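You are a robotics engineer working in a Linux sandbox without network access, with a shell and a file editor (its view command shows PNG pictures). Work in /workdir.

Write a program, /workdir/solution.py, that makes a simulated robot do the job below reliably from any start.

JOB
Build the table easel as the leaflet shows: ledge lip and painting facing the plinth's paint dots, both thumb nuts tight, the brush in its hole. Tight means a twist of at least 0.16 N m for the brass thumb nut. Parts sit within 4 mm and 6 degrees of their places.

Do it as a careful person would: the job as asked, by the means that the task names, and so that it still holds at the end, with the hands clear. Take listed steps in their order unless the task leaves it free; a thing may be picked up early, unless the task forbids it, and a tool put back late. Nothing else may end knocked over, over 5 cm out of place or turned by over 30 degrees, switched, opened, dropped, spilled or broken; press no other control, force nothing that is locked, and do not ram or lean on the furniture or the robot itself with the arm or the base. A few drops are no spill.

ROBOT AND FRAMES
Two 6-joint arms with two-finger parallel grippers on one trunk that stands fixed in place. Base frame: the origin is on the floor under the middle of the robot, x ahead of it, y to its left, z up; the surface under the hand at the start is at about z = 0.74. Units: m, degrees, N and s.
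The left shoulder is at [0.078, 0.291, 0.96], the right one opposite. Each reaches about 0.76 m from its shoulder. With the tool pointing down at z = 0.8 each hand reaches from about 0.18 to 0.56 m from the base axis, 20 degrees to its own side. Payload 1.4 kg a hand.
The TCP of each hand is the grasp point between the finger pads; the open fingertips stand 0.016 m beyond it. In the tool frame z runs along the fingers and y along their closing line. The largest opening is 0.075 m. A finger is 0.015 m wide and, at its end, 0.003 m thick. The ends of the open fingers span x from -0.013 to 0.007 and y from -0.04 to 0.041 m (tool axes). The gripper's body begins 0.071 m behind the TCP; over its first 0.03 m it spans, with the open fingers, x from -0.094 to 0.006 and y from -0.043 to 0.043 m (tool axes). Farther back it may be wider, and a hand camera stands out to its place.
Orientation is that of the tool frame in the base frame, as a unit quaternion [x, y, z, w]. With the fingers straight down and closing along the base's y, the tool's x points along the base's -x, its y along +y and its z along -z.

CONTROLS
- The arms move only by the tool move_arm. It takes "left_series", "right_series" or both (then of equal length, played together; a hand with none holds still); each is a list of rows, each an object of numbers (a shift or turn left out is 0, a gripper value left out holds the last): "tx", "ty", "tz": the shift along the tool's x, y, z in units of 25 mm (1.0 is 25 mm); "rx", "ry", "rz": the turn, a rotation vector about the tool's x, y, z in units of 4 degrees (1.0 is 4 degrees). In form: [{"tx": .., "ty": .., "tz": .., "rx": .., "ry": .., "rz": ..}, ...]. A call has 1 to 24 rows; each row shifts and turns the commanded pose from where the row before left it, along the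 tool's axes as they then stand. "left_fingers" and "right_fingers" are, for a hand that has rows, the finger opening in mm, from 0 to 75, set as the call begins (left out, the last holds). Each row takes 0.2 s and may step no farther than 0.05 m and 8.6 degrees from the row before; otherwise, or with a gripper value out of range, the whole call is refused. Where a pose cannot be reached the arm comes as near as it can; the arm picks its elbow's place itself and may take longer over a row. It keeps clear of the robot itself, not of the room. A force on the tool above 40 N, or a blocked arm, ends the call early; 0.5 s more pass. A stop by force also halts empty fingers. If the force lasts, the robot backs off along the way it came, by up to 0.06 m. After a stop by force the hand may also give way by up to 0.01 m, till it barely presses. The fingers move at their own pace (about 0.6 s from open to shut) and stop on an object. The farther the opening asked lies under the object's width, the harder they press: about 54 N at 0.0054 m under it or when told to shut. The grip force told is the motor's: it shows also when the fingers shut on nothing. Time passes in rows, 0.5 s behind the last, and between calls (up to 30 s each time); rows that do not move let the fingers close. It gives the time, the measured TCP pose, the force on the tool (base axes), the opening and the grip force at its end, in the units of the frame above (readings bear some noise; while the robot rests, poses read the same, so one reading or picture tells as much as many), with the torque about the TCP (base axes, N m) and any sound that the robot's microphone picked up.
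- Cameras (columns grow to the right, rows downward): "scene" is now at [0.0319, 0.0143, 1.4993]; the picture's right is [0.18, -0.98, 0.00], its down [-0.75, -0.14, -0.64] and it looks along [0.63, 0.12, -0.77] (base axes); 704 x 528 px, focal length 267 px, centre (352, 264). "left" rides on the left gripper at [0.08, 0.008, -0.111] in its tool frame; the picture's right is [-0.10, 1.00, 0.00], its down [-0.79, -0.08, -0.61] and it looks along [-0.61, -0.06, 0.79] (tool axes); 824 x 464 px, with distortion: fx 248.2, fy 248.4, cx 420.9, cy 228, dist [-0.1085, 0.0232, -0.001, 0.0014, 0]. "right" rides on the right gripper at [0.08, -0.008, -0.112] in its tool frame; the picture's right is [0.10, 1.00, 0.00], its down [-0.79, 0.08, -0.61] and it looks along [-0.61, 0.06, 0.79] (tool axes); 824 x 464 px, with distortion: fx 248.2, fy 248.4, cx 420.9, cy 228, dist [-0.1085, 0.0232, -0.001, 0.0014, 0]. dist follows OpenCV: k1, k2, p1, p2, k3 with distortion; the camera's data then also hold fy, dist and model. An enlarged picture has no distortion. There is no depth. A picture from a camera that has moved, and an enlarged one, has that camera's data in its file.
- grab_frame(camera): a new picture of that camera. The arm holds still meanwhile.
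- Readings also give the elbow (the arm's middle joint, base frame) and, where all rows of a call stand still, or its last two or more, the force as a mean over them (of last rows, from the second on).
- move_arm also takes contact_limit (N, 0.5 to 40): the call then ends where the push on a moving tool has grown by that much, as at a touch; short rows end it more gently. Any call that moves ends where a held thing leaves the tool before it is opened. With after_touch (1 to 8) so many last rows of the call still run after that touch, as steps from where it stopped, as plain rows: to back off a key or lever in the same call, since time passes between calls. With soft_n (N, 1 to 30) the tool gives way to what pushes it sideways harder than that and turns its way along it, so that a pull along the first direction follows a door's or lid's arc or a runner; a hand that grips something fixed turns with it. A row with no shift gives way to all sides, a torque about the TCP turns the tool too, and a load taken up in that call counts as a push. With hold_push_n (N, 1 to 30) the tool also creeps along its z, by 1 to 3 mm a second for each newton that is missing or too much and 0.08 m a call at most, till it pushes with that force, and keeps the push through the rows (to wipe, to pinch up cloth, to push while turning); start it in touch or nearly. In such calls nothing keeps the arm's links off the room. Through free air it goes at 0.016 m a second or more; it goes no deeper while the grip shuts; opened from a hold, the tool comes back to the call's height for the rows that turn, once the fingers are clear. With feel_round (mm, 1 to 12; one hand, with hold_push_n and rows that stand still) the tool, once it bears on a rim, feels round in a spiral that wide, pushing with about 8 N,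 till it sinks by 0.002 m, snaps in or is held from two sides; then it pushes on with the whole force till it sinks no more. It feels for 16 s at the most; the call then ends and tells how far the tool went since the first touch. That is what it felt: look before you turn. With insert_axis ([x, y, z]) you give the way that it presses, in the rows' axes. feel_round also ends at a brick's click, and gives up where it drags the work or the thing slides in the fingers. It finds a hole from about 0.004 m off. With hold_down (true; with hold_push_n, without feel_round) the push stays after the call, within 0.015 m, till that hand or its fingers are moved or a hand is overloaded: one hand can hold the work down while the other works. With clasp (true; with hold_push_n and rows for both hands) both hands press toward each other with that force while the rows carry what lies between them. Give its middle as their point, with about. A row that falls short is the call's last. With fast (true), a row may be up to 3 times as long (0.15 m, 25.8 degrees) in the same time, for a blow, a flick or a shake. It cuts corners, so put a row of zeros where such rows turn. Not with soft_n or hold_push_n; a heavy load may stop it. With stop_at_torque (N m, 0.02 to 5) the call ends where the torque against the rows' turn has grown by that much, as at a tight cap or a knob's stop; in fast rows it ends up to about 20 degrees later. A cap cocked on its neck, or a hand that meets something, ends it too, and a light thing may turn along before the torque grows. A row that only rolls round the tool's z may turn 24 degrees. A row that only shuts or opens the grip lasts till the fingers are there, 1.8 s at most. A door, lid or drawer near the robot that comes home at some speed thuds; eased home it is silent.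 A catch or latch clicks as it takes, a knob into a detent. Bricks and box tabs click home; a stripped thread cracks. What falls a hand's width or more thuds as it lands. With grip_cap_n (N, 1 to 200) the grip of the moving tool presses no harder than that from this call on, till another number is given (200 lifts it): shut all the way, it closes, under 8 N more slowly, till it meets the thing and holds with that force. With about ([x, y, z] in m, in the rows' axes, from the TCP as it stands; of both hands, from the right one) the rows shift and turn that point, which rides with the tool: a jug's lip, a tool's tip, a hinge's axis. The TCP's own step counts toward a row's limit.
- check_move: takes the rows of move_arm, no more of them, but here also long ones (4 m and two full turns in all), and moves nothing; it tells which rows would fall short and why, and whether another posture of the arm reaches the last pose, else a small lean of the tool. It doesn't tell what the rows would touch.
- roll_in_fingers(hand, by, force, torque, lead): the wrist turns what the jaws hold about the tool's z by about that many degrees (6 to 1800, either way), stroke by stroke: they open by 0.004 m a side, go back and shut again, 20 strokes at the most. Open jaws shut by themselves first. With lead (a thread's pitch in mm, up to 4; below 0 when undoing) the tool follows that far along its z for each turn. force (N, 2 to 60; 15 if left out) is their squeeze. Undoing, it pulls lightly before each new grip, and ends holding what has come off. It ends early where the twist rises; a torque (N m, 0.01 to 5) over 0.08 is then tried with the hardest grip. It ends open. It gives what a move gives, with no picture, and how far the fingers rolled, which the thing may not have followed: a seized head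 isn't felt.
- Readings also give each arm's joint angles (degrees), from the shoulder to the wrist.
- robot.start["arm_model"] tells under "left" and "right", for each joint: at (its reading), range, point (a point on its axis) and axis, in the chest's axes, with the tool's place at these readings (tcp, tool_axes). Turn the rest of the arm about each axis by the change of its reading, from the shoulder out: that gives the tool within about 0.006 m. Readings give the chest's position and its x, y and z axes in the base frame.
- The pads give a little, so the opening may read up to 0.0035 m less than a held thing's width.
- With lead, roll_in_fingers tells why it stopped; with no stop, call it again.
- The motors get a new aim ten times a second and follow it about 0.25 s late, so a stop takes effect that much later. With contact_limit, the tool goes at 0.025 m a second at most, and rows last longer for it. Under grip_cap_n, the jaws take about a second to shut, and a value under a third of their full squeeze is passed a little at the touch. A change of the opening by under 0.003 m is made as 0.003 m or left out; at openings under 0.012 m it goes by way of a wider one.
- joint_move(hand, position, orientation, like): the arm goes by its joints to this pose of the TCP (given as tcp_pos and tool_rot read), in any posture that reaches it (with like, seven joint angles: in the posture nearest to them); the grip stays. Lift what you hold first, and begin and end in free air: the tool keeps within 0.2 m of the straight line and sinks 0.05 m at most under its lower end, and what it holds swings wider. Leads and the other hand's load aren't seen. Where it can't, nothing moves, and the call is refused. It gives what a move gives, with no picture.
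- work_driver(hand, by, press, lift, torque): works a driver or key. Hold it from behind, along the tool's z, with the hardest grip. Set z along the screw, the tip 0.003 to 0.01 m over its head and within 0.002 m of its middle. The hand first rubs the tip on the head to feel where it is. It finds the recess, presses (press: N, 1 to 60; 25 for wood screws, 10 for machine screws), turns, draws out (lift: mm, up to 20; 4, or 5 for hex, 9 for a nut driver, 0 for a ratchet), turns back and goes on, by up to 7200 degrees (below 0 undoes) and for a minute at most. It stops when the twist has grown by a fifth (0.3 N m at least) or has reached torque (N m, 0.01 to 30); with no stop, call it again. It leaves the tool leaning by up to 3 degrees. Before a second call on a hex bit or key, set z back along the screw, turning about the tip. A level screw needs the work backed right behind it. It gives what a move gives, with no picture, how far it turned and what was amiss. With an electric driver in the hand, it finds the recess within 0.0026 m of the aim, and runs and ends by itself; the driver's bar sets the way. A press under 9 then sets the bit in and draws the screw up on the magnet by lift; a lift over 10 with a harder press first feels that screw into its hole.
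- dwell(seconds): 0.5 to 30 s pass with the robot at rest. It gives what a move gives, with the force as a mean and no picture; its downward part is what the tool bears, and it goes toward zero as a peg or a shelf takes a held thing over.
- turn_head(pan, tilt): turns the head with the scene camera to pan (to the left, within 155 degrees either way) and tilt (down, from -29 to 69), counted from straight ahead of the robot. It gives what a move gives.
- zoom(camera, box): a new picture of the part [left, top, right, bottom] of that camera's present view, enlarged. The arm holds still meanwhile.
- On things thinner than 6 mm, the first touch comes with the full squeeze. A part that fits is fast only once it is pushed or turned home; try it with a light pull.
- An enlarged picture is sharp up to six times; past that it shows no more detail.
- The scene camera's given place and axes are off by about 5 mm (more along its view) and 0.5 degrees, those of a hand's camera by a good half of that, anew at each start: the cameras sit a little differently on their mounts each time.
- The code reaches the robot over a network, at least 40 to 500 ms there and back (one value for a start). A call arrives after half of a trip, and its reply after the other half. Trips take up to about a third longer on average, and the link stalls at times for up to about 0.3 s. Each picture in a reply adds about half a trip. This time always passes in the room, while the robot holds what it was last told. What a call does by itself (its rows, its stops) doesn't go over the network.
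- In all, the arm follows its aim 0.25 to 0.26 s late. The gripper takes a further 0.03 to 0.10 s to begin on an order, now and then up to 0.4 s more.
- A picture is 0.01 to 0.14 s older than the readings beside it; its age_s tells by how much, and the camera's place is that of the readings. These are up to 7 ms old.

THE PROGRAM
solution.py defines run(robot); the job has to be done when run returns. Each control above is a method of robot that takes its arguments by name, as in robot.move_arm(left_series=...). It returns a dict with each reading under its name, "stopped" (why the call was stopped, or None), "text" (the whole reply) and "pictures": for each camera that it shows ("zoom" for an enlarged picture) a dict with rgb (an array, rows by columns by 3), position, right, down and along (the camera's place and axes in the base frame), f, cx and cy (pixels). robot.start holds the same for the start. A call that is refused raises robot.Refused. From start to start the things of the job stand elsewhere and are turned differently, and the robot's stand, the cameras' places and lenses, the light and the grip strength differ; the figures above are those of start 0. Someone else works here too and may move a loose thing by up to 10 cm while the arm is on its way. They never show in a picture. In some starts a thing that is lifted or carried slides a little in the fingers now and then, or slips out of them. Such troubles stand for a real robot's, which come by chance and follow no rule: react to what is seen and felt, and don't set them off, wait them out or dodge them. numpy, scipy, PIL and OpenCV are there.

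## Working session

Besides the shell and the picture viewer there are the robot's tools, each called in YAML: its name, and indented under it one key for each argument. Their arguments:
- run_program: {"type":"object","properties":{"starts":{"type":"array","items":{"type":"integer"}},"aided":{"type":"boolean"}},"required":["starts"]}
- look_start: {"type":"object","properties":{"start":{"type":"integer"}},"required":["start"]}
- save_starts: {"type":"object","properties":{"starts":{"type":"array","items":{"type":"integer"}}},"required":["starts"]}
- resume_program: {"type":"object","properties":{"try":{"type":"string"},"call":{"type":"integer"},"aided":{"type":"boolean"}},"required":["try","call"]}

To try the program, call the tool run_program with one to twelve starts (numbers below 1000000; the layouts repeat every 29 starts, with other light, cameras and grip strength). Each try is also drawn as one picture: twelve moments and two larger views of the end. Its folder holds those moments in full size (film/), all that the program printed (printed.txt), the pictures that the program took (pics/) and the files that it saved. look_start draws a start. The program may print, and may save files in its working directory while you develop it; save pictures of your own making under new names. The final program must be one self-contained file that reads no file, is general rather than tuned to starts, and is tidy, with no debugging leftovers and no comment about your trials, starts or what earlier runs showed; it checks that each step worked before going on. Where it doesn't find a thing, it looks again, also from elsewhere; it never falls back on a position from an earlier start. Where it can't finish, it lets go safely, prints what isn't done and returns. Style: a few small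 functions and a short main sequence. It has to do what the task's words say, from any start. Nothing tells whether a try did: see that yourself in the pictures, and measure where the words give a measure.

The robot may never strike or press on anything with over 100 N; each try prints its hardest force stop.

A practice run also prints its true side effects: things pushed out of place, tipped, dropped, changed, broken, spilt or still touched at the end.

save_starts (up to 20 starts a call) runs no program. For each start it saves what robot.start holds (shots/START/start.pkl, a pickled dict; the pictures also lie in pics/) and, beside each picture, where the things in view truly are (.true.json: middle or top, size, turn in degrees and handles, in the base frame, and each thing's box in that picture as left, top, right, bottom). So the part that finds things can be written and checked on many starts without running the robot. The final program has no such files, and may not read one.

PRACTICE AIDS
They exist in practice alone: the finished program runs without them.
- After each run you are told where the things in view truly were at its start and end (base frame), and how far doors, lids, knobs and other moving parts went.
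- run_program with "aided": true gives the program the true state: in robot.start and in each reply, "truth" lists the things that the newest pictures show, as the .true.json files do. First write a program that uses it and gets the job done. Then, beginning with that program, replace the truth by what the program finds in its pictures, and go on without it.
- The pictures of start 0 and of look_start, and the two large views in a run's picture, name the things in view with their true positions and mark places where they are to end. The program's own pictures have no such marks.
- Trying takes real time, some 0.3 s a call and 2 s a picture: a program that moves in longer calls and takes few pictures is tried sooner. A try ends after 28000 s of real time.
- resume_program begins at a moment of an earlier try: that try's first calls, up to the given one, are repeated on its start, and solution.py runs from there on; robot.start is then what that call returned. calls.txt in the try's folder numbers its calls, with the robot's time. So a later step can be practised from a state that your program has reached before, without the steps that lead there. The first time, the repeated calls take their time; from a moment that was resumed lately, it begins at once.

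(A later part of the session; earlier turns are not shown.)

```bash
cd /workdir; cat src/d_world.py src/e_arm.py
```

```text
# ---------------------------------------------------------------- what is where

class Belief:
    """The small errors of every pose and calibration, estimated together as in a Kalman filter."""

    def __init__(self):
        self.x, self.P, self.table_front = np.zeros(0), np.zeros((0, 0)), 100.0

    def claim(self, count):
        self.x, self.P = np.pad(self.x, (0, count)), np.pad(self.P, (0, count))
        return np.arange(len(self.x) - count, len(self.x))

    def fade(self, slots, keep, covariance):
        self.x[slots] *= keep
        self.P[slots] *= keep
        self.P[:, slots] *= keep
        self.P[np.ix_(slots, slots)] += covariance

    def predict(self, camera, thing):
        """The thing's pose in the camera, and how it depends on the errors."""
        states = self.x + np.eye(len(self.x) + 1, len(self.x), -1) * 1e-3
        poses = inv(camera.pose(states)) @ thing.pose(states)
        return poses[0], untwist(inv(poses[0]) @ poses[1:]).T / 1e-3

    def update(self, camera, thing, seen, noise, fixed):
        """Takes in a sighting, unless it is too unlikely. The fixed errors stay as they are."""
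        start = self.x.copy()
        for _ in range(3):
            expected, H = self.predict(camera, thing)
            surprise = untwist(inv(expected) @ seen) + H @ (self.x - start)
            weight = inv(H @ self.P @ H.T + noise)
            gain = self.P @ H.T @ weight
            gain[fixed] = 0
            self.x = start + gain @ surprise
        if surprise @ weight @ surprise > 45:
            self.x = start
            return False
        rest = np.eye(len(start)) - gain @ H
        self.P = rest @ self.P @ rest.T + gain @ noise @ gain.T
        return True


belief = Belief()


def spread(sigma, axes=UP):
    """The covariance of a twist in the given axes, from its deviations along their parent's axes."""
    back = np.kron(np.eye(2), axes[:3, :3].T)
    return back * np.square(sigma) @ back.T


class Thing:
    """A part or a camera. It stands on the table or rides on a parent: an arm or the plinth."""

    def __init__(self, kind):
        self.kind, self.shape, self.slots = kind, SHAPES.get(kind), belief.claim(6)
        self.base, self.parent, self.seat, self.known = shift(450, 100, TABLE), None, None, False

    def own(self, state=None):
        return self.base @ twist((belief.x if state is None else state)[..., self.slots])

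    def pose(self, state=None):
        return self.parent.pose(state) @ self.own(state) if self.parent else self.own(state)

    def put(self, T, sigma, parent=None):
        self.parent, self.base, self.known = parent, inv(parent.pose()) @ T if parent else T, True
        belief.fade(self.slots, 0, spread(sigma, self.base))
        return self

    def lose(self):
        self.put(self.pose(), np.zeros(6))
        self.known, self.seat = False, None

    def loosen(self, sigma):
        belief.fade(self.slots, 1, spread(sigma, self.base))


def sight_test(view, camera, shape, bodies):
    """A test of whether points of the shape are in the picture and clear of the bodies (shapes with poses)."""
    camera = camera.pose()

    def in_sight(T, points, own=True):
        clear = view.holds(view.pixels(apply(T, points))) & (apply(T, points)[:, 2] > 10)
        for other, place, grow in [(shape, camera @ T, -0.3)] * own + bodies:
            there = inv(place) @ camera
            clear[clear] = ~other.hides(there[:3, 3], apply(there @ T, points[clear]), grow)
        return clear
    return in_sight


def guesses(view, shape, rest, centre, reach, bodies):
    """Likely poses, with scores, of a shape that lies as in rest but anywhere within reach of centre."""
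    to_camera, radius = inv(view.camera.pose()), norm(shape.high - shape.low) / 2
    spots, colours = apply(rest, shape.spots[:, 0]), shape.spot_colours
    upward = np.flatnonzero(shape.spots[:, 1] @ rest[2, :3] > -0.5)
    main, key = np.bincount(colours[upward]).argmax(), colours[upward].min()
    keys = upward[colours[upward] == key]
    keys = keys[spots[keys, 2] > np.sort(spots[keys, 2])[-6:][0] - 1]
    grid = np.stack(np.meshgrid(*[np.arange(-reach, reach, 2.0) + c for c in centre[:2]], spots[keys, 2].mean()), -1)
    grid = grid[grid[..., 0] > belief.table_front]
    grid = grid[view.sample(view.pixels(apply(to_camera, grid)), key + 2) > 0.3]
    around = view.pixels(apply(to_camera, grid[:, None] + level(circle(0, 0, 12 if key != main else 7, 8), 0)))
    edgy = np.hypot(view.sample(around, 0, 1), view.sample(around, 1, 1)).max(1) > 0.4
    grid = rng.permutation(grid[edgy & (view.sample(around, main + 2).mean(1) > 0.25)])[:3000]
    grid = grid[sight_test(view, view.camera, shape, bodies)(to_camera, grid, False)]
    if not len(grid):
        return []
    count = min(len(grid) * int(radius / 2), 20000)
    poses = (shift(*np.resize(grid, (count, 3)).T[:2]) @ turn('z', rng.uniform(0, 360, count))
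             @ shift(*-spots[rng.choice(keys, count)].T[:2]) @ rest)
    edges = shape.edges[(shape.edges[:, 2:4] @ rest[2, :3]).max(1) > -0.5]
    edges = some(edges[showing(edges, to_camera @ some(poses, 6)).any(0)], 48)
    chosen = np.concatenate([some(upward[colours[upward] == c], 12) for c in set(colours[upward])])
    coarse = np.log2(view.focal[0] / np.median(apply(to_camera, grid)[:, 2]) * min(radius / 6, 6))
    for stage, step in enumerate((9, 4.5, 2, 0)):
        blur = int(np.clip(coarse - 0.6 * stage + 0.5, 0, 5))
        scores = view.colour_score(shape.spots[chosen], colours[chosen], to_camera @ poses, max(blur - 2, 0))
        poses, scores = (a[np.argsort(-scores)[:1500]] for a in (poses, scores))
        scores = 0.5 * scores + view.edge_score(edges, to_camera @ poses, blur) - taken(view, shape, poses, bodies)
        order = np.argsort(-scores)
        cells = np.c_[poses[order, :2, 3] / max(8, radius / 4), poses[order, :2, :2].reshape(-1, 4) * 2].round()
        best = order[np.sort(np.unique(cells, axis=0, return_index=True)[1])[:20 - 5 * stage]]
        if not step:
            return list(zip(scores[best], poses[best]))
        poses = np.repeat(poses[best], 60, 0)
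        jitter = rng.normal(0, step, (len(poses), 4)) * [1, 1, 0.5, min(60 / radius, 2)] * rng.random((len(poses), 1))
        poses[:, :3, :3] = (turn('z', jitter[:, 3]) @ poses)[:, :3, :3]
        poses[:, :3, 3] += jitter[:, :3]


def taken(view, shape, poses, bodies):
    """Whether what the picture shows at each pose belongs to a part that is known already."""
    eye, filled = view.camera.pose()[:3, 3], np.zeros(len(poses), bool)
    for other, T, _ in bodies:
        near = norm(poses[:, :3, 3] - T[:3, 3], axis=1) < norm(other.high) + 40
        if other in PART_SHAPES and near.any():
            points = apply(poses[near], 0.7 * some(shape.edges, 9)[:, 0]).reshape(-1, 3)
            points += 30 * (points - eye) / norm(points - eye, axis=1, keepdims=True)
            covered = other.hides(apply(inv(T), eye[None])[0], apply(inv(T), points), 1)
            filled[near] |= covered.reshape(-1, 9).mean(1) > 0.7
    return filled


def sighting(view, thing, T, covariance, bodies):
    """Fits the thing near T, a pose in the camera. Gives a score from 0 to 1, the pose and its noise."""
    shape, in_sight = thing.shape, sight_test(view, view.camera, thing.shape, bodies)
    seen, noise, score = fit(view, shape, T, covariance, in_sight)
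    shown = in_sight(seen, shape.spots[:, 0]) & facing(shape.spots[:, 0], shape.spots[:, 1], seen)
    if shown.sum() > 3:
        score = 0.75 * score + 0.25 * view.colour_score(shape.spots[shown], shape.spot_colours[shown], seen)
    size = norm(shape.high - shape.low)
    ray = np.r_[inv(seen)[:3, 3], 0, 0, 0] * (0.002 + 0.1 / size)
    return score, seen, noise + np.outer(ray, ray) + spread([0.1] * 3 + [0.03 + 12 / size] * 3)


def heading_of(T, rest):
    """By how much the rest is turned about the vertical to match T."""
    if lean(rest) % 180 < 1:
        return yaw(T @ inv(rest))
    return np.degrees(np.arctan2(T[1, 2], T[0, 2]) - np.arctan2(rest[1, 2], rest[0, 2]))


def grounded(shape, T, eye, bodies):
    """The pose T, moved along the line of sight till the shape rests on the table or on what stands there."""
    below = [(other, P) for other, P, _ in bodies if other in SHAPES.values()]
    if shape is SHAPES['plinth'] or not any(other in BOARDS for other, _ in below):
        return T
    low, high = np.sort(apply(T, shape.corners)[:, 2])[[0, -1]]
    levels = TABLE + np.arange(0, 9 if high - low > 80 else 47, 2)
    poses = shift(*np.outer(T[:3, 3] - eye, (levels - low) / (T[2, 3] - eye[2]))) @ T
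    middle, half = (shape.high + shape.low) / 2, (shape.high - shape.low) / 2
    soles = apply(poses, middle + (some(shape.points, 150) - middle) * np.maximum(1 - 9 / half, 0))
    soles[..., 2] = levels[:, None] + 1
    free = np.all([other.distance(apply(inv(P), soles)).min(1) > 0 for other, P in below], 0)
    return poses[free.argmax() if free.any() else -1]


def search(thing, views, centre, reach, bodies, enough=0.55):
    """Looks for the thing within reach of centre, and puts it where it matches best. Gives the score."""
    def laid(T, view, rest):
        T = shift(*T[:3, 3]) @ turn('z', heading_of(T, rest)) @ shift(*-rest[:3, 3]) @ rest
        eye = view.camera.pose()[:3, 3]
        return grounded(shape, shift(*(T[:3, 3] - eye) * (rest[2, 3] - T[2, 3]) / (T[2, 3] - eye[2])) @ T, eye, bodies)

    def match(T, view, rest):
        camera, T = view.camera.pose(), laid(T, view, rest)
        score, seen, noise = sighting(view, thing, inv(camera) @ T, spread([4, 4, 4, tip, tip, 3], T), bodies)
        edges = shape.edges[showing(shape.edges, seen)]
        shown = sight_test(view, view.camera, shape, bodies)(seen, edges[:, 0], False).mean()
        whole = view.holds(view.pixels(apply(seen, edges[:, 0]))).all()
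        score *= min(1, 0.6 + 0.6 * shown) * (0.8 + 0.2 * whole) * ~taken(view, shape, camera @ seen[None], bodies)[0]
        return score, camera @ seen, view, rest, noise

    shape, (drop, tip) = thing.shape, WOBBLE.get(thing.kind, (5, 5))
    rests = [shift(z=TABLE + height) @ way for way, height in RESTS[thing.kind]]
    found = [(*guess, view, rest) for view in views for rest in rests
             for guess in guesses(view, shape, rest, centre, reach, bodies)]
    matches = [match(*guess[1:]) for guess in sorted(found, key=lambda guess: -guess[0])[:4 + 2 * len(rests)]]
    if not matches:
        return 0
    _, T, view, rest, _ = max(matches, key=lambda m: m[0])
    matches += [match(T @ twin, view, rest) for twin in TWINS.get(thing.kind, [])]
    score, T, view, rest, noise = max(matches, key=lambda m: m[0])
    if score > enough:
        spin = 0 if thing.kind in ROUND and lean(rest) < 1 else 10
        thing.put(laid(T, view, rest), [30, 30, drop, tip, tip, spin])
        belief.update(view.camera, thing, inv(view.camera.pose()) @ T, noise, view.camera.slots)
    return score


ON_SIDE = turn('x', 90)
RESTS = {'plinth': [(UP, 26)], 'canvas': [(UP, 58)], 'brush': [(ON_SIDE, 8), (UP, 75.5)], 'ledge': [(UP, 24)],
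         'clamp bar': [(UP, 24)], 'rail': [(UP, 21)], 'upright': [(ON_SIDE, 24)], 'spacer': [(UP, 16), (ON_SIDE, 19)],
         'nut': [(UP, 10), (turn('x', 50), 14)]}
WOBBLE = {'plinth': (0.01, 0.01), 'canvas': (1, 1), 'brush': (2, 1), 'spacer': (4, 10), 'nut': (4, 12), 'upright': (2, 0.7)}
TWINS = {'upright': [shift(z=-22) @ turn('y', 180), UP], 'ledge': [turn('z', 180), shift(-21) @ turn('z', 180)]}
ROUND, BOARDS = ('nut', 'brush'), [SHAPES['bar board'], SHAPES['upright board']]
PART_SHAPES = [SHAPES[kind] for kind in RESTS if kind != 'plinth']


# ---------------------------------------------------------------- arms

LIMITS = np.array([[-148, -88, 2, -88, 2, -118], [173, 118, 175, 88, 178, 118]], float)
UPPER_ARM, FOREARM, WRIST, HAND = 264.0, np.array([-60.0, 0, 245]), 74.0, np.array([44, 0, 166.4])
STIFFNESS = np.array([80, 80, 80, 10, 10, 10]) * 1000 * np.radians(1) ** 2
LAG = np.array([0.35, 0.65, 0.6, 0.6, 0.3, 0.35])  # how far friction holds a moving joint behind its aim
ROW_UNITS = np.array([25] * 3 + [4] * 3)
MOST_DROOP = np.array([12] * 3 + [1.5] * 3)
WRIST_SHIFT = np.array([[4.2, 0, -0.77], [0, 2.9, 0], [0, -0.77, 0]])  # what the arm makes up for a degree's wrist error


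def frames(side, q):
    """Upper arm, forearm, wrist and tool at joint angles q, seen from the shoulder."""
    upper = turn('z', side * q[..., 0]) @ shift(20) @ turn('y', q[..., 1])
    fore = upper @ shift(z=UPPER_ARM) @ turn('y', q[..., 2])
    wrist = fore @ shift(*FOREARM) @ turn('y', q[..., 3])
    hand = wrist @ shift(z=WRIST) @ turn('x', side * (q[..., 4] - 90)) @ turn('z', side * q[..., 5])
    return [upper, fore, wrist, hand @ shift(*HAND)]


def joint_angles(side, T):
    """The joint angles for tool poses T, seen from the shoulder. Out of reach, the elbow's angle is too small."""
    x, y, z = np.moveaxis(T[..., :3, 3] - T[..., :3, :3] @ HAND, -1, 0)
    azimuth, fore, bend = np.arctan2(y, x), norm(FOREARM), np.arctan2(-FOREARM[0], FOREARM[2])
    M = turn('z', -np.degrees(azimuth)) @ T
    pitch = np.arctan2(M[..., 0, 2], M[..., 2, 2]) % (2 * np.pi)
    r, z = np.hypot(x, y) - 20 - WRIST * np.sin(pitch), z - WRIST * np.cos(pitch)
    stretch = (r * r + z * z - UPPER_ARM ** 2 - fore ** 2) / (2 * UPPER_ARM * fore)
    elbow = np.arccos(np.clip(stretch, -1, 1))
    shoulder = np.arctan2(r, z) - np.arctan2(fore * np.sin(elbow), UPPER_ARM + fore * np.cos(elbow))
    swing, roll = -np.arcsin(np.clip(M[..., 1, 2], -1, 1)), np.arctan2(M[..., 1, 0], M[..., 1, 1])
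    return np.degrees(np.stack([side * azimuth, shoulder, elbow + bend, pitch - shoulder - elbow - bend,
                                side * swing + np.pi / 2, side * roll], -1))


def margin(q):
    """How many degrees the joints keep from their ends, and the arm from being stretched out or folded up."""
    elbow = np.minimum(q[..., 2] - 28, 158 - q[..., 2] - 0.45 * q[..., 3])
    return np.minimum(np.minimum(q - LIMITS[0], LIMITS[1] - q).min(-1), elbow)


def weight_on_joints(q):
    upper, fore, hand = np.moveaxis(np.sin(np.radians(np.cumsum(q[..., 1:4], -1) - [0, 14, 0])), -1, 0)
    wrist = hand * (0.08 + 0.065 * np.sin(np.radians(q[..., 4])))
    return np.stack([0 * wrist, wrist + 0.45 * fore + 0.87 * upper, wrist + 0.45 * fore, wrist, 0 * wrist, 0 * wrist], -1)


def joint_response(side, q):
    """How many degrees the joints turn for each mm that the tool is shifted, damped near the stretched arm."""
    upper, fore, wrist, tool = frames(side, q)
    hinges = np.stack([upper * 0 + UP, upper, fore, wrist] + [tool @ shift(*-HAND)] * 2, -3)
    axes = np.stack([side * hinges[..., 0, :3, 2], upper[..., :3, 1], fore[..., :3, 1], wrist[..., :3, 1],
                     side * wrist[..., :3, 0], side * tool[..., :3, 2]], -2)
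    moves = np.concatenate([np.cross(axes, tool[..., None, :3, 3] - hinges[..., :3, 3]) / 1000, axes], -1)
    return np.degrees(np.linalg.solve(moves @ np.swapaxes(moves, -1, -2) + 0.018 ** 2 * np.eye(6), moves[..., :3])) / 1000


def camera_pose(picture):
    axes = np.transpose([picture['right'], picture['down'], picture['along']])
    return pose(np.multiply(picture['position'], 1000), Rotation.from_matrix(axes))


class Arm:
    """An arm whose true pose differs from its readings by errors that the belief learns."""

    def __init__(self, robot, name):
        self.robot, self.name, self.side = robot, name, 1 if name == 'right' else -1
        self.shoulder, self.slots = shift(60, -300 * self.side, 960), belief.claim(24)
        self.reply, self.held, self.opening, self.droop = robot.start, None, 75, np.zeros(6)
        self.aim = self.reading()
        self.q = joint_angles(self.side, self.aim)
        self.mount = inv(self.shoulder @ self.aim) @ camera_pose(robot.start['pictures'][name])
        self.camera = Thing(name)
        self.forget()

    def forget(self):
        shoulder, joints, sag, offset, passing = [2] * 3 + [0.6] * 3, [0.4] * 3 + [4, 2, 2.5], [0.7] * 3, [2] * 3, [0.12] * 6
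        belief.fade(self.slots, 0, np.diag(np.square(shoulder + joints + sag + offset + passing)))
        self.camera.put(self.pose() @ self.mount, [2.5, 2.5, 4, 0.3, 0.3, 0.3], self)

    def reading(self):
        place, quaternion = self.reply[self.name + '_tcp_pos'], self.reply[self.name + '_tool_rot']
        return inv(self.shoulder) @ pose(np.multiply(place, 1000), Rotation.from_quat(quaternion))

    def width(self):
        return self.reply[self.name + '_width'] * 1000

    def torque(self):
        """The twist about the vertical with which the tool is held back when it turns clockwise."""
        return self.reply[self.name + '_moment'][2]

    def _errors(self, q, state=None):
        """The shoulder's true pose, the errors of the joints, and the shift of the tool that is part of them."""
        e = (belief.x if state is None else state)[..., self.slots]
        sag = weight_on_joints(q) * e[..., [12, 12, 13, 14, 14, 14]]
        offset = e[..., 9:12] @ WRIST_SHIFT * [1, self.side, 1] + e[..., 15:18]
        bent = (joint_response(self.side, q) @ offset[..., None])[..., 0]
        return self.shoulder @ twist(e[..., :6]), e[..., 6:12] + e[..., 18:] + sag + bent, offset

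    def links(self, q, state=None):
        shoulder, offsets, _ = self._errors(q, state)
        return [shoulder @ T for T in frames(self.side, q + offsets)]

    def pose(self, state=None):
        return self.links(self.q, state)[-1]

    def solve(self, T):
        """The joint readings at which the tool truly stands at T, and their margin."""
        shoulder, _, offset = self._errors(self.q)
        wanted, back = np.reshape(inv(shoulder) @ T, (-1, 4, 4)), shift(*-offset)
        plain = joint_angles(self.side, back @ wanted)
        q = plain - belief.x[self.slots[6:12]]
        room, left = margin(q), np.flatnonzero(margin(q) > -12)
        for _ in range(8):
            true = q[left] + self._errors(q[left])[1]
            got = frames(self.side, true)[-1]
            miss = norm((got - wanted[left])[:, :3] * [100, 100, 100, 1], axis=(1, 2))
            room[left] = np.minimum(np.minimum(margin(q[left]), margin(true)), 30 - 20 * miss)
            q[left] += np.clip(plain[left] - joint_angles(self.side, back @ got), -8, 8)
            left = left[(miss > 0.3) & (margin(q[left]) > -8)]
            if not len(left):
                break
        return q.reshape(T.shape[:-2] + (6,)), room.reshape(T.shape[:-2])

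    def bodies(self, q, opening=None):
        """The arm's shapes with their poses at joint readings q, without what it holds."""
        opening = self.opening if opening is None else opening
        return list(zip(LINKS + [hand_shape(round(opening))], self.links(q)))

    def note(self, q):
        keep = np.exp(-norm(q - self.q) / 40)
        belief.fade(self.slots[18:], keep, np.eye(6) * 0.12 ** 2 * (1 - keep ** 2))
        self.q = q

    def call(self, aim, rows, **options):
        self.reply = self.robot.move_arm(**{self.name + '_series': rows}, **options)
        self.note(np.array(self.reply[self.name + '_joint angles'])[[0, 1, 3, 4, 5, 6]])
        stop = self.reply['stopped']
        if not stop and norm((self.reading() - aim)[:3, 3]) > 15:
            stop = next((f'is {key[key.index("out of reach"):]}' for key in self.reply if 'out of reach' in key), None)
        self.aim = self.reading() if stop else aim
        if stop and 'torque grew' not in stop:
            raise (Trouble if self.reply['stopped'] else NoWay)(f'the {self.name} arm {stop}')

    def bends(self, path):
        """How many degrees the joints' errors change from step to step. They follow at about one degree a row."""
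        return abs(np.diff(self._errors(path)[1], axis=0)).max(1)

    def send(self, path, **options):
        """Aims the joints at each entry of path in turn."""
        aims, tools = [self.aim], frames(self.side, path)[-1]
        tools[:, :3, :3] = twist(self.droop)[:3, :3] @ tools[:, :3, :3]
        for aim, bend in zip(shift(*self.droop[:3]) @ tools, self.bends(np.vstack([self.q, path]))):
            move = untwist(inv(aims[-1]) @ aim)
            aims.extend(between(aims[-1], aim, int(max(norm(move[:3]) / 48, norm(move[3:]) / 8.3, bend)) + 1))
        for part in np.array_split(aims[1:], (len(aims) + 22) // 24):
            reached, rows = self.aim, []
            for aim in part:
                row = (untwist(inv(reached) @ aim) / ROW_UNITS).round(2)
                reached = reached @ twist(row * ROW_UNITS)
                rows.append(dict(zip(('tx', 'ty', 'tz', 'rx', 'ry', 'rz'), row.tolist())))
            self.call(reached, rows, **options)
            if self.reply['stopped']:
                break

    def trace(self, path, force=(0, 0, 0), tip=UP, **options):
        """Goes through the joint angles, aiming ahead by the friction and by the force that the tip is to exert."""
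        tips = (frames(self.side, path[:, None] + np.eye(7, 6, -1) * 0.01)[-1] @ tip)[..., :3, 3]
        give = ((tips[:, 1:] - tips[:, :1]) / 0.01 * np.reshape(force, (-1, 1, 3))).sum(-1) / STIFFNESS
        aims = path + give + LAG * np.tanh(np.diff(np.vstack([self.q, path]), axis=0) / 0.08)
        self.send(np.vstack([aims, aims[-1]]), **options)

    def follow(self, corners, step=36, **options):
        """Goes by straight lines in the joints, at most step mm a row, easing in and out."""
        corners = np.vstack([self.q, corners])
        fine = np.vstack([np.linspace(a, b, 200 // len(corners) + 2) for a, b in zip(corners, corners[1:])])
        tools = frames(self.side, fine)[-1]
        moves = untwist(inv(tools[:-1]) @ tools[1:])
        rows = np.max([norm(moves[:, :3], axis=1) / step, norm(moves[:, 3:], axis=1) / 7, self.bends(fine) / 0.85], 0)
        way = np.r_[0, np.cumsum(rows)]
        pace = np.r_[0.5, np.ones(int(way[-1])), 0.5]
        marks = np.cumsum(pace) / pace.sum() * way[-1]
        self.trace(np.transpose([np.interp(marks, way, joint) for joint in fine.T]), **options)

    def joints(self, poses):
        q, room = self.solve(poses)
        if room.min() < -2:
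            raise Trouble(f'out of reach of the {self.name} arm')
        return q

    def line(self, T, step=15, **options):
        """Goes straight to T."""
        self.follow(self.joints(between(self.pose(), T, 8)), step, **options)

    def settle(self, T, within=0.9, weights=(1, 1, 0.3), tip=UP):
        """Comes down on T afresh till friction leaves the tip, a pose in the tool, close to its place."""
        for _ in range(5):
            if norm(((self.pose() - T) @ tip)[:3, 3] * weights) < within:
                break
            path = self.joints(shift(z=np.array([5.0, 10, 8, 5, 2, 0])) @ T)
            self.trace(path)
            got = self.pose()
            lack = np.r_[(T - got)[:3, 3], untwist(T @ inv(got))[3:]]
            if norm(lack[:3]) > 14 or norm(lack[3:]) > 2.2:
                break
            self.droop = np.clip(self.droop + 0.6 * lack, -MOST_DROOP, MOST_DROOP)

    def relax(self):
        """Stops pushing on whatever the tool touches."""
        self.trace(self.q[None])

    def fingers(self, opening, force=200.0):
        self.call(self.aim, [{}], grip_cap_n=force, **{self.name + '_fingers': float(opening)})
        self.opening = max(opening, self.width())

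    def grips(self, width):
        return abs(self.width() - width) < 4
```

```bash
cd /workdir; cat src/f_plan.py src/g_bench.py
```

```text
# ---------------------------------------------------------------- planning

def clearance(moving, fixed, enough=20.0):
    """For each of a row of placings, how far the moving bodies keep from the fixed ones."""
    def inside(shape, poses, other):
        middle, radius = (shape.low + shape.high) / 2, norm(shape.high - shape.low) / 2
        near = np.flatnonzero((gaps > -3) & (other.distance(apply(poses, middle[None])[:, 0]) < radius + enough))
        for rows in np.array_split(near, len(near) // 200 + 1):
            points = apply(poses[rows], shape.points)
            close = ((points > other.low - enough) & (points < other.high + enough)).all(-1)
            np.minimum.at(gaps, rows[np.nonzero(close)[0]], other.distance(points[close]))

    gaps = np.full(len(moving[0][1]), enough)
    for other, T in fixed:
        for shape, poses in moving[::-1]:
            if shape is not LINKS[0] or other is SHAPES['room']:
                inside(shape, inv(T) @ poses, other)
                if other.spacing < 20:
                    inside(other, inv(poses) @ T, shape)
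    return gaps


def route(arm, goal, fixed):
    """Corners, in joint angles, of a way to goal on which the arm and what it holds keep clear."""
    def gaps(q):
        bodies = arm.bodies(q)
        if arm.held:
            bodies.append((arm.held.shape, bodies[-1][1] @ inv(arm.pose()) @ arm.held.pose()))
        return clearance(bodies, fixed, 30.0)

    def wanted(q):
        return np.minimum(25, np.minimum(*[gap - 1 + 0.6 * abs(q - end).max(1) for gap, end in zip(at_ends, ends)]))

    def vias(end, other):
        """The end itself, and free places above it, nearer the robot, and round about."""
        raised, room = arm.solve(shift(*box((0, -70), [0], (25, 60, 110, 170, 240)).T) @ arm.links(end)[-1])
        swung = rng.normal([0, -0.5, -0.2, 0.3, 0, 0], [0.3, 0.4, 0.5, 0.5, 0.3, 0.3], (24, 6))
        swung = end + np.linspace(5, 60, 24)[:, None] * swung + rng.uniform(0, 0.4, (24, 1)) * (other - end)
        q = np.vstack([raised[room > 3], np.clip(swung, LIMITS[0] + [8, 45, 45, 5, 12, 5], LIMITS[1] - 10)])
        return [tuple(joints) for joints in [end, *q[(gaps(q) > wanted(q)) & (margin(q) > 0)]]]

    @functools.cache
    def lack(a, b):
        q = np.linspace(a, b, int(abs(np.subtract(a, b)).max() / 2.5) + 2)
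        return max(0, (wanted(q) - gaps(q)).max())

    ends, best = np.array([arm.q, goal]), (14, None)
    at_ends = gaps(ends)
    ways = [(tuple(arm.q), a, b, tuple(goal)) for a, b in itertools.product(vias(*ends), vias(*ends[::-1]))]
    ways.sort(key=lambda way: norm(np.diff(way, axis=0) * [1, 1, 1, 0.7, 0.6, 0.25], axis=1).sum())
    for way in ways:
        legs = (way[:2], way[2:], way[1:3])
        if all(lack(*leg) < best[0] for leg in legs):
            best = max(lack(*leg) for leg in legs), way
        if best[0] < 0.5 or lack.cache_info().currsize > 250:
            break
    if best[1] is None:
        raise NoWay(f'no free way for the {arm.name} arm')
    return np.array(best[1][1:])


class Grasps:
    """The ways to hold a part: tool poses in its frame, with a cost each. Fingers that are set askew turn the part."""

    def __init__(self, kind, width, points, headings, tilts, skews=(0,), shies=(8,)):
        self.width, self.opening = width, min(75, width + 20)
        rows = list(itertools.product(enumerate(points), headings, tilts, shies))
        held = np.array([shift(*p) @ pointing(heading, tilt)[0] @ shift(z=-shy) for (_, p), heading, tilt, shy in rows])
        cost = np.array([0.3 * rank + abs(tilt) / 90 + (shy - shies[0]) / 3 for (rank, _), _, tilt, shy in rows])
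        fits = clearance([(hand_shape(self.opening), held)], [(SHAPES[kind], UP)]) > 4
        self.held, self.skew = np.tile(held[fits], (len(skews), 1, 1)), np.repeat(skews, fits.sum())
        self.taken, self.cost = self.held.copy(), np.tile(cost[fits], len(skews)) + abs(self.skew) / 6
        self.taken[:, :3, :3] = (turn('z', self.skew) @ self.held)[:, :3, :3]
        if kind == 'spacer':  # either end may count as its top
            steep = lean(self.held) < 140
            self.taken = np.vstack([self.taken, turn('x', 180) @ self.taken[steep]])
            self.held, self.skew, self.cost = (np.concatenate([a, a[steep]]) for a in (self.held, self.skew, self.cost))
        lying = RESTS[kind][0][0]
        lowest = apply(lying @ self.held, hand_shape(width).corners)[..., 2].min(1)
        self.undercut = np.maximum(0, apply(lying, SHAPES[kind].corners)[:, 2].min() - lowest)


ALL_ROUND, SQUARE, ALONG = range(0, 360, 15), range(0, 360, 90), (-90, 90)
OFFSETS = (0, 15, -15, 30, -30)
GRASPS = {
    'upright': Grasps('upright', 16, [(0, 0, z) for z in (20, 35, 0, -20)], SQUARE, range(40, 101, 5), shies=(4, 11)),
    'spacer': Grasps('spacer', 30, [(0, 0, 1), (0, 0, 5)], SQUARE, range(-70, 81, 5), (0, 15, -15, 30, -30)),
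    'ledge': Grasps('ledge', 54, [(-10.6, y, 2) for y in OFFSETS], ALONG, range(-40, 51, 5)),
    'clamp bar': Grasps('clamp bar', 32, [(0, y, 1) for y in OFFSETS], ALONG, range(-40, 51, 5), shies=(8, 11)),
    'rail': Grasps('rail', 24, [(0, y, 1) for y in OFFSETS], ALONG, range(-40, 51, 5), shies=(8, 12.5)),
    'canvas': Grasps('canvas', 12, [(0, y, 30) for y in (0, 20, -20, 40, -40)], ALONG, range(-40, 91, 10),
                     (0, 8, -8, 16, -16, 24, -24)),
    'nut': Grasps('nut', 28, [(0, 0, 2.5)], ALL_ROUND, range(-70, 71, 7), shies=(10, 13)),
    'brush': Grasps('brush', 12, [(0, 0, 10), (0, 0, -10)], ALL_ROUND, range(20, 91, 10), shies=(4, 11.5)),
}


def backed_off(T, distance=45.0):
    """Tool poses drawn back and up."""
    way = [0, 0, 1] - T[..., :3, 2]
    return shift(*np.moveaxis(distance * way / norm(way, axis=-1, keepdims=True), -1, 0)) @ T


def strain(arm, stages, opening, fixed, wanted=True, spare=0):
    """The cost of standing at a series of stages, each a row of tool poses: infinite where the arm cannot."""
    solved = [arm.solve(T) for T in stages]
    room = np.min([room for _, room in solved], 0)
    cost = np.where((room > 2 + spare) & wanted, np.maximum(0, 12 - room) ** 2 / 60, np.inf)
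    for q, _ in solved:
        left = np.isfinite(cost)
        if left.any():
            gaps = clearance(arm.bodies(q[left], opening), fixed, 8.0)
            cost[left] += np.where(gaps > 0.5 + spare, np.maximum(0, 5 - gaps) ** 2 / 15, np.inf)
    return cost


def pick_costs(arm, kind, T, fixed):
    """For each grasp, the cost of taking up or setting down a part that lies at T."""
    grasps = GRASPS[kind]
    tools = T @ grasps.taken
    stages = [tools, backed_off(tools), backed_off(tools, 20), shift(z=35) @ tools]
    return grasps.cost + strain(arm, stages, grasps.opening, fixed)


def place_costs(arm, kind, seat, held, fixed, spare=0):
    """For each tool pose in the part, the best way to lower it to its seat: cost, turn and height of letting go."""
    fitting = FITTINGS[kind]
    tools, back = np.unique(products(fitting.turns, held).round(3) + 0, axis=0, return_inverse=True)
    cost, lowest, going = np.zeros(len(tools)), np.full(len(tools), np.inf), np.ones(len(tools), bool)
    for height in np.linspace(fitting.depth + 15, 0, int(fitting.depth / 12) + 3):
        here = strain(arm, [shift(z=height) @ seat @ tools], GRASPS[kind].width + 10, fixed, going, spare)
        going &= np.isfinite(here)
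        cost[going], lowest[going] = np.maximum(cost, here)[going], height
    cost = np.where(lowest <= fitting.slide, cost + lowest / 25 + 3 * (lowest > 78), np.inf)
    back = back.reshape(len(fitting.turns), -1)
    best = cost[back].argmin(0)
    chosen = back[best, np.arange(len(held))]
    return cost[chosen], fitting.turns[best], lowest[chosen]


class Fitting:
    """How a part goes in, at places and a height on the plinth. Above its seat it comes clear of everything at
    depth, and meets the rims of other things at the heights of the mouths.
    It may be left to slide the last part of the way."""

    def __init__(self, places, height, depth, mouths, slide, symmetry):
        self.seats, self.depth, self.mouths, self.slide = [shift(*p, height) for p in places], depth, mouths, slide
        self.turns = turn('z', np.arange(symmetry) * 360 / symmetry)


POSTS, MIDDLE = [(POST_X, POST_Y), (POST_X, -POST_Y)], [(POST_X, 0)]
FITTINGS = {'upright': Fitting(POSTS, 83, 20, {'plinth': 20}, 0, 4), 'spacer': Fitting(POSTS, 12, 186, {'upright': 164}, 110, 4),
            'ledge': Fitting(MIDDLE, 32, 162, {'upright': 140}, 100, 1), 'canvas': Fitting(MIDDLE, 82, 12, {'ledge': 8}, 0, 1),
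            'clamp bar': Fitting(MIDDLE, 135, 58, {'upright': 37, 'canvas': 5}, 0, 2),
            'rail': Fitting(MIDDLE, 165, 26, {'upright': 26}, 0, 2), 'nut': Fitting(POSTS, 185, 9, {'rail': 9}, 0, 24),
            'brush': Fitting([BRUSH_HOLE], 47.5, 20, {'plinth': 20}, 0, 24)}


# ---------------------------------------------------------------- looking

PARTS = ['canvas', 'brush', 'clamp bar', 'ledge', 'rail', 'upright', 'upright', 'spacer', 'spacer', 'nut', 'nut']
PARK = {'left': shift(280, 480, 1120) @ pointing(35, 65)[0], 'right': shift(300, -360, 1120) @ pointing(-10, 65)[0]}
NUDGED = np.array([1.0, 1.0, 0, 0, 0, 0.4])
WHOLE_TABLE = (480, 50)


def flat(T, height):
    return shift(T[0, 3], T[1, 3], height) @ turn('z', yaw(T))


class Bench:
    """The robot, the things before it, and the ways of looking at them."""

    def __init__(self, robot):
        self.robot, self.arms = robot, [Arm(robot, 'left'), Arm(robot, 'right')]
        self.lenses = {name: Lens(picture) for name, picture in robot.start['pictures'].items()}
        self.head = Thing('scene').put(camera_pose(robot.start['pictures']['scene']), [5, 5, 8, 0.5, 0.5, 0.5])
        self.plinth, self.room, self.parts = Thing('plinth'), Thing('room'), [Thing(kind) for kind in PARTS]
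        self.things = [self.plinth, Thing('deck').put(UP, np.zeros(6))] + self.parts

    def other(self, arm):
        return self.arms[arm is self.arms[0]]

    def bodies(self, *but):
        """The shapes and poses of all that is known, but for the given things and arms."""
        things = [(t.shape, t.pose()) for t in self.things if t.known and t not in but]
        return things + [body for arm in self.arms if arm not in but for body in arm.bodies(arm.q)]

    def screens(self, thing):
        """What may hide the thing from a camera, each with a margin."""
        return [(shape, T, 12 if shape in LINKS else 1 if shape in SHAPES.values() else 2.5)
                for shape, T in self.bodies(thing) if shape is not SHAPES['room']]

    def look(self, camera, *things, points=None):
        """A new picture, enlarged to show the things or the points."""
        if things:
            points = np.vstack([apply(thing.pose(), thing.shape.points) for thing in things])
        if points is None:
            picture = self.robot.grab_frame(camera=camera.kind)['pictures'][camera.kind]
        else:
            box = self.lenses[camera.kind].box(apply(inv(camera.pose()), points))
            picture = self.robot.zoom(camera=camera.kind, box=box)['pictures']['zoom']
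        arm = camera.parent
        if arm:
            arm.note(joint_angles(arm.side, inv(arm.shoulder) @ camera_pose(picture) @ inv(arm.mount)))
        return View(picture, camera)

    def observe(self, thing, view, enough=0.5, tries=2):
        """Corrects the belief by where the thing shows in the view. Only the plinth calibrates the robot."""
        robot = np.concatenate([self.head.slots] + [np.r_[arm.slots[:18], arm.camera.slots] for arm in self.arms])
        expected, H = belief.predict(view.camera, thing)
        doubt, screens, best = H @ belief.P @ H.T + spread([0.3] * 6), self.screens(thing), (0,)
        for _ in range(tries):
            best = max(best, sighting(view, thing, expected, doubt, screens), key=lambda seen: seen[0])
            if best[0] > enough + 0.25:
                break
        return best[0] > enough and belief.update(view.camera, thing, *best[1:], [] if thing is self.plinth else robot)

    def see(self, thing, camera):
        return self.observe(thing, self.look(camera, thing))

    def go(self, arm, q):
        arm.follow(route(arm, q, self.bodies(arm, arm.held)), 24 if arm.held else 36)

    def park(self, *arms):
        for arm in arms:
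            q = arm.solve(PARK[arm.name])[0]
            if abs(q - arm.q).max() > 8:
                self.go(arm, q)

    def tiles(self):
        return [self.look(self.head, points=box((170, 790), (y - 240, y + 240), [TABLE + 20]))
                for y in (-340, -80, 180, 460)]

    def find(self, things, views):
        for thing in things:
            search(thing, views, WHOLE_TABLE, 620, self.screens(thing), 0.6)

    def lookouts(self, last):
        """Ever more pictures, each with the middle and reach of what it shows: near the last place first."""
        for arm in self.arms:
            if norm(arm.pose()[:3, 3] - last) < 130 and not arm.held:
                yield [self.look(arm.camera)], last, 130
        self.park(*self.arms)
        yield [self.look(self.head, points=box((-150, 150), (-150, 150), [0]) + [*last[:2], TABLE + 20])], last, 170
        yield self.tiles(), WHOLE_TABLE, 620
        regions = box((360, 600), self.plinth.pose()[1, 3] + np.array([-440, -220, 0, 220, 440]), [TABLE + 18])
        for middle in sorted(regions, key=lambda middle: norm(middle - last)):
            arm = self.arms[int(middle[1] < 0)]
            self.park(self.other(arm))
            if not arm.held and self.watch(arm, middle + box(*[np.linspace(-110, 110, 5)] * 2, [0]), steep=0.95):
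                yield [self.look(arm.camera)], middle, 200

    def locate(self, thing):
        """Looks for a thing that is not where it was thought to be."""
        for views, middle, reach in self.lookouts(thing.pose()[:3, 3]):
            if search(thing, views, middle, reach, self.screens(thing), 0.64) > 0.64:
                return thing
        raise Trouble(f'the {thing.kind} was not found')

    def mind_plinth(self):
        """Checks where the plinth stands, since it is loose on the table."""
        self.plinth.loosen(NUDGED)
        if not self.see(self.plinth, self.head):
            self.park(*self.arms)
            self.plinth.loosen(6 * NUDGED)
            if not self.see(self.plinth, self.head):
                self.locate(self.plinth)

    def survey(self):
        """Finds the plinth, the parts and what else stands on the table."""
        self.park(*self.arms)
        views = self.tiles()
        self.find([self.plinth], views)
        if not self.plinth.known:
            self.locate(self.plinth)
        self.plinth.put(flat(self.plinth.pose(), TABLE + 26), [20, 20, 0, 0, 0, 3])
        self.see(self.plinth, self.head)
        self.things.append(self.room.put(flat(self.plinth.pose(), TABLE), np.zeros(6)))
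        belief.table_front = self.plinth.pose()[0, 3] - 235
        self.find(self.parts[:2], views)
        whole, (canvas, brush) = self.look(self.head), self.parts[:2]
        for kind, anchor, sigma in (('bar board', canvas, (4, 4, 2)), ('upright board', brush, (4, 4, 5)),
                                    ('leaflet', self.plinth, (25, 40, 8))):
            if anchor.known:
                T = flat(anchor.pose(), TABLE) @ shift(295 * (kind == 'leaflet'))
                T[:3, :3] = (anchor if anchor is canvas else self.plinth).pose()[:3, :3]
                self.things.append(Thing(kind).put(flat(T, TABLE), [*sigma[:2], 0, 0, 0, sigma[2]]))
                self.observe(self.things[-1], whole, 0.45, 4)
        self.find(self.parts[2:], views)

    def viewpoints(self, arm, points, bodies):
        """Joint angles from which the hand's camera faces the points, its place there, and the share of them it sees."""
        azimuth, slope, far, roll, up, aside = rng.uniform([0, 105, 170, 0, 14, -25], [360, 170, 420, 360, 28, 25], (5000, 6)).T
        cameras = (shift(*points.mean(0)) @ turn('z', azimuth) @ turn('y', slope) @ shift(z=-far)
                   @ turn('z', roll) @ turn('x', -up) @ turn('y', aside))
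        q, room = arm.solve(cameras @ inv(arm.mount))
        usable = np.flatnonzero(room > 8)[:300]
        usable = usable[clearance(arm.bodies(q[usable]), bodies, 50.0) > 45]
        q, cameras, lens = q[usable], cameras[usable], self.lenses[arm.name]
        pixels = lens.pixels(apply(inv(cameras), points))
        seen = lens.holds(pixels, 10) & (pixels[..., 1] < 0.42 * lens.size[1])
        for shape, T in bodies:
            for i, point in enumerate(apply(inv(T), points)):
                seen[:, i] &= ~shape.hides(point, apply(inv(T), cameras[:, :3, 3]), 8 * (shape in LINKS))
        return q, cameras[:, :3, 3], seen.mean(1)

    def watch(self, arm, points, across=None, coming=(), steep=0.6):
        """Brings the free hand to where it sees the points, if possible across the line of sight of another eye.
        It keeps away from bodies that are still coming."""
        q, eyes, share = self.viewpoints(arm, points, self.bodies(arm) + list(coming))
        rays = eyes - points.mean(0)
        far = norm(rays, axis=1)
        costs = -3 * share / (share.max(initial=0) + 0.01) + far / 500 + abs(q - arm.q).max(1) / 300 + abs(rays[:, 2] / far - steep)
        if across is not None:
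            other = across - points.mean(0)
            costs += 1.5 * (rays @ other / far / norm(other)) ** 2
        for joints in q[np.argsort(costs)[:4]]:
            with contextlib.suppress(NoWay):
                self.go(arm, joints)
                return True
        return False

    def calibrate(self, arm):
        """Learns the arm's errors from pictures of the plinth, taken in postures far apart from each other."""
        self.mind_plinth()
        arm.forget()
        arm.fingers(75)
        q, _, share = self.viewpoints(arm, apply(self.plinth.pose(), level(square(0, 0, 50, 85), 3)), self.bodies(arm))
        q = q[(share >= min(np.median(share), 0.75)) & (q[:, 2] > 60)]
        chosen = list(q[np.argsort(abs(q[:, 5]))[:1]])
        while len(chosen) < min(8, len(q)):
            chosen.append(q[norm((q[:, None] - chosen) * [1, 1, 1, 1, 1, 0.4], axis=-1).min(1).argmax()])
        good = 0
        for joints in sorted(chosen, key=lambda joints: joints[5]):
            with contextlib.suppress(NoWay):
                self.go(arm, joints)
                self.robot.dwell(seconds=3 if good < 2 else 0.5)
                good += self.observe(self.plinth, self.look(arm.camera), 0.6, 10)
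        self.park(arm)
        if good < 4 or not self.see(self.plinth, self.head):
            raise Trouble(f'the {arm.name} hand could not be calibrated')
```

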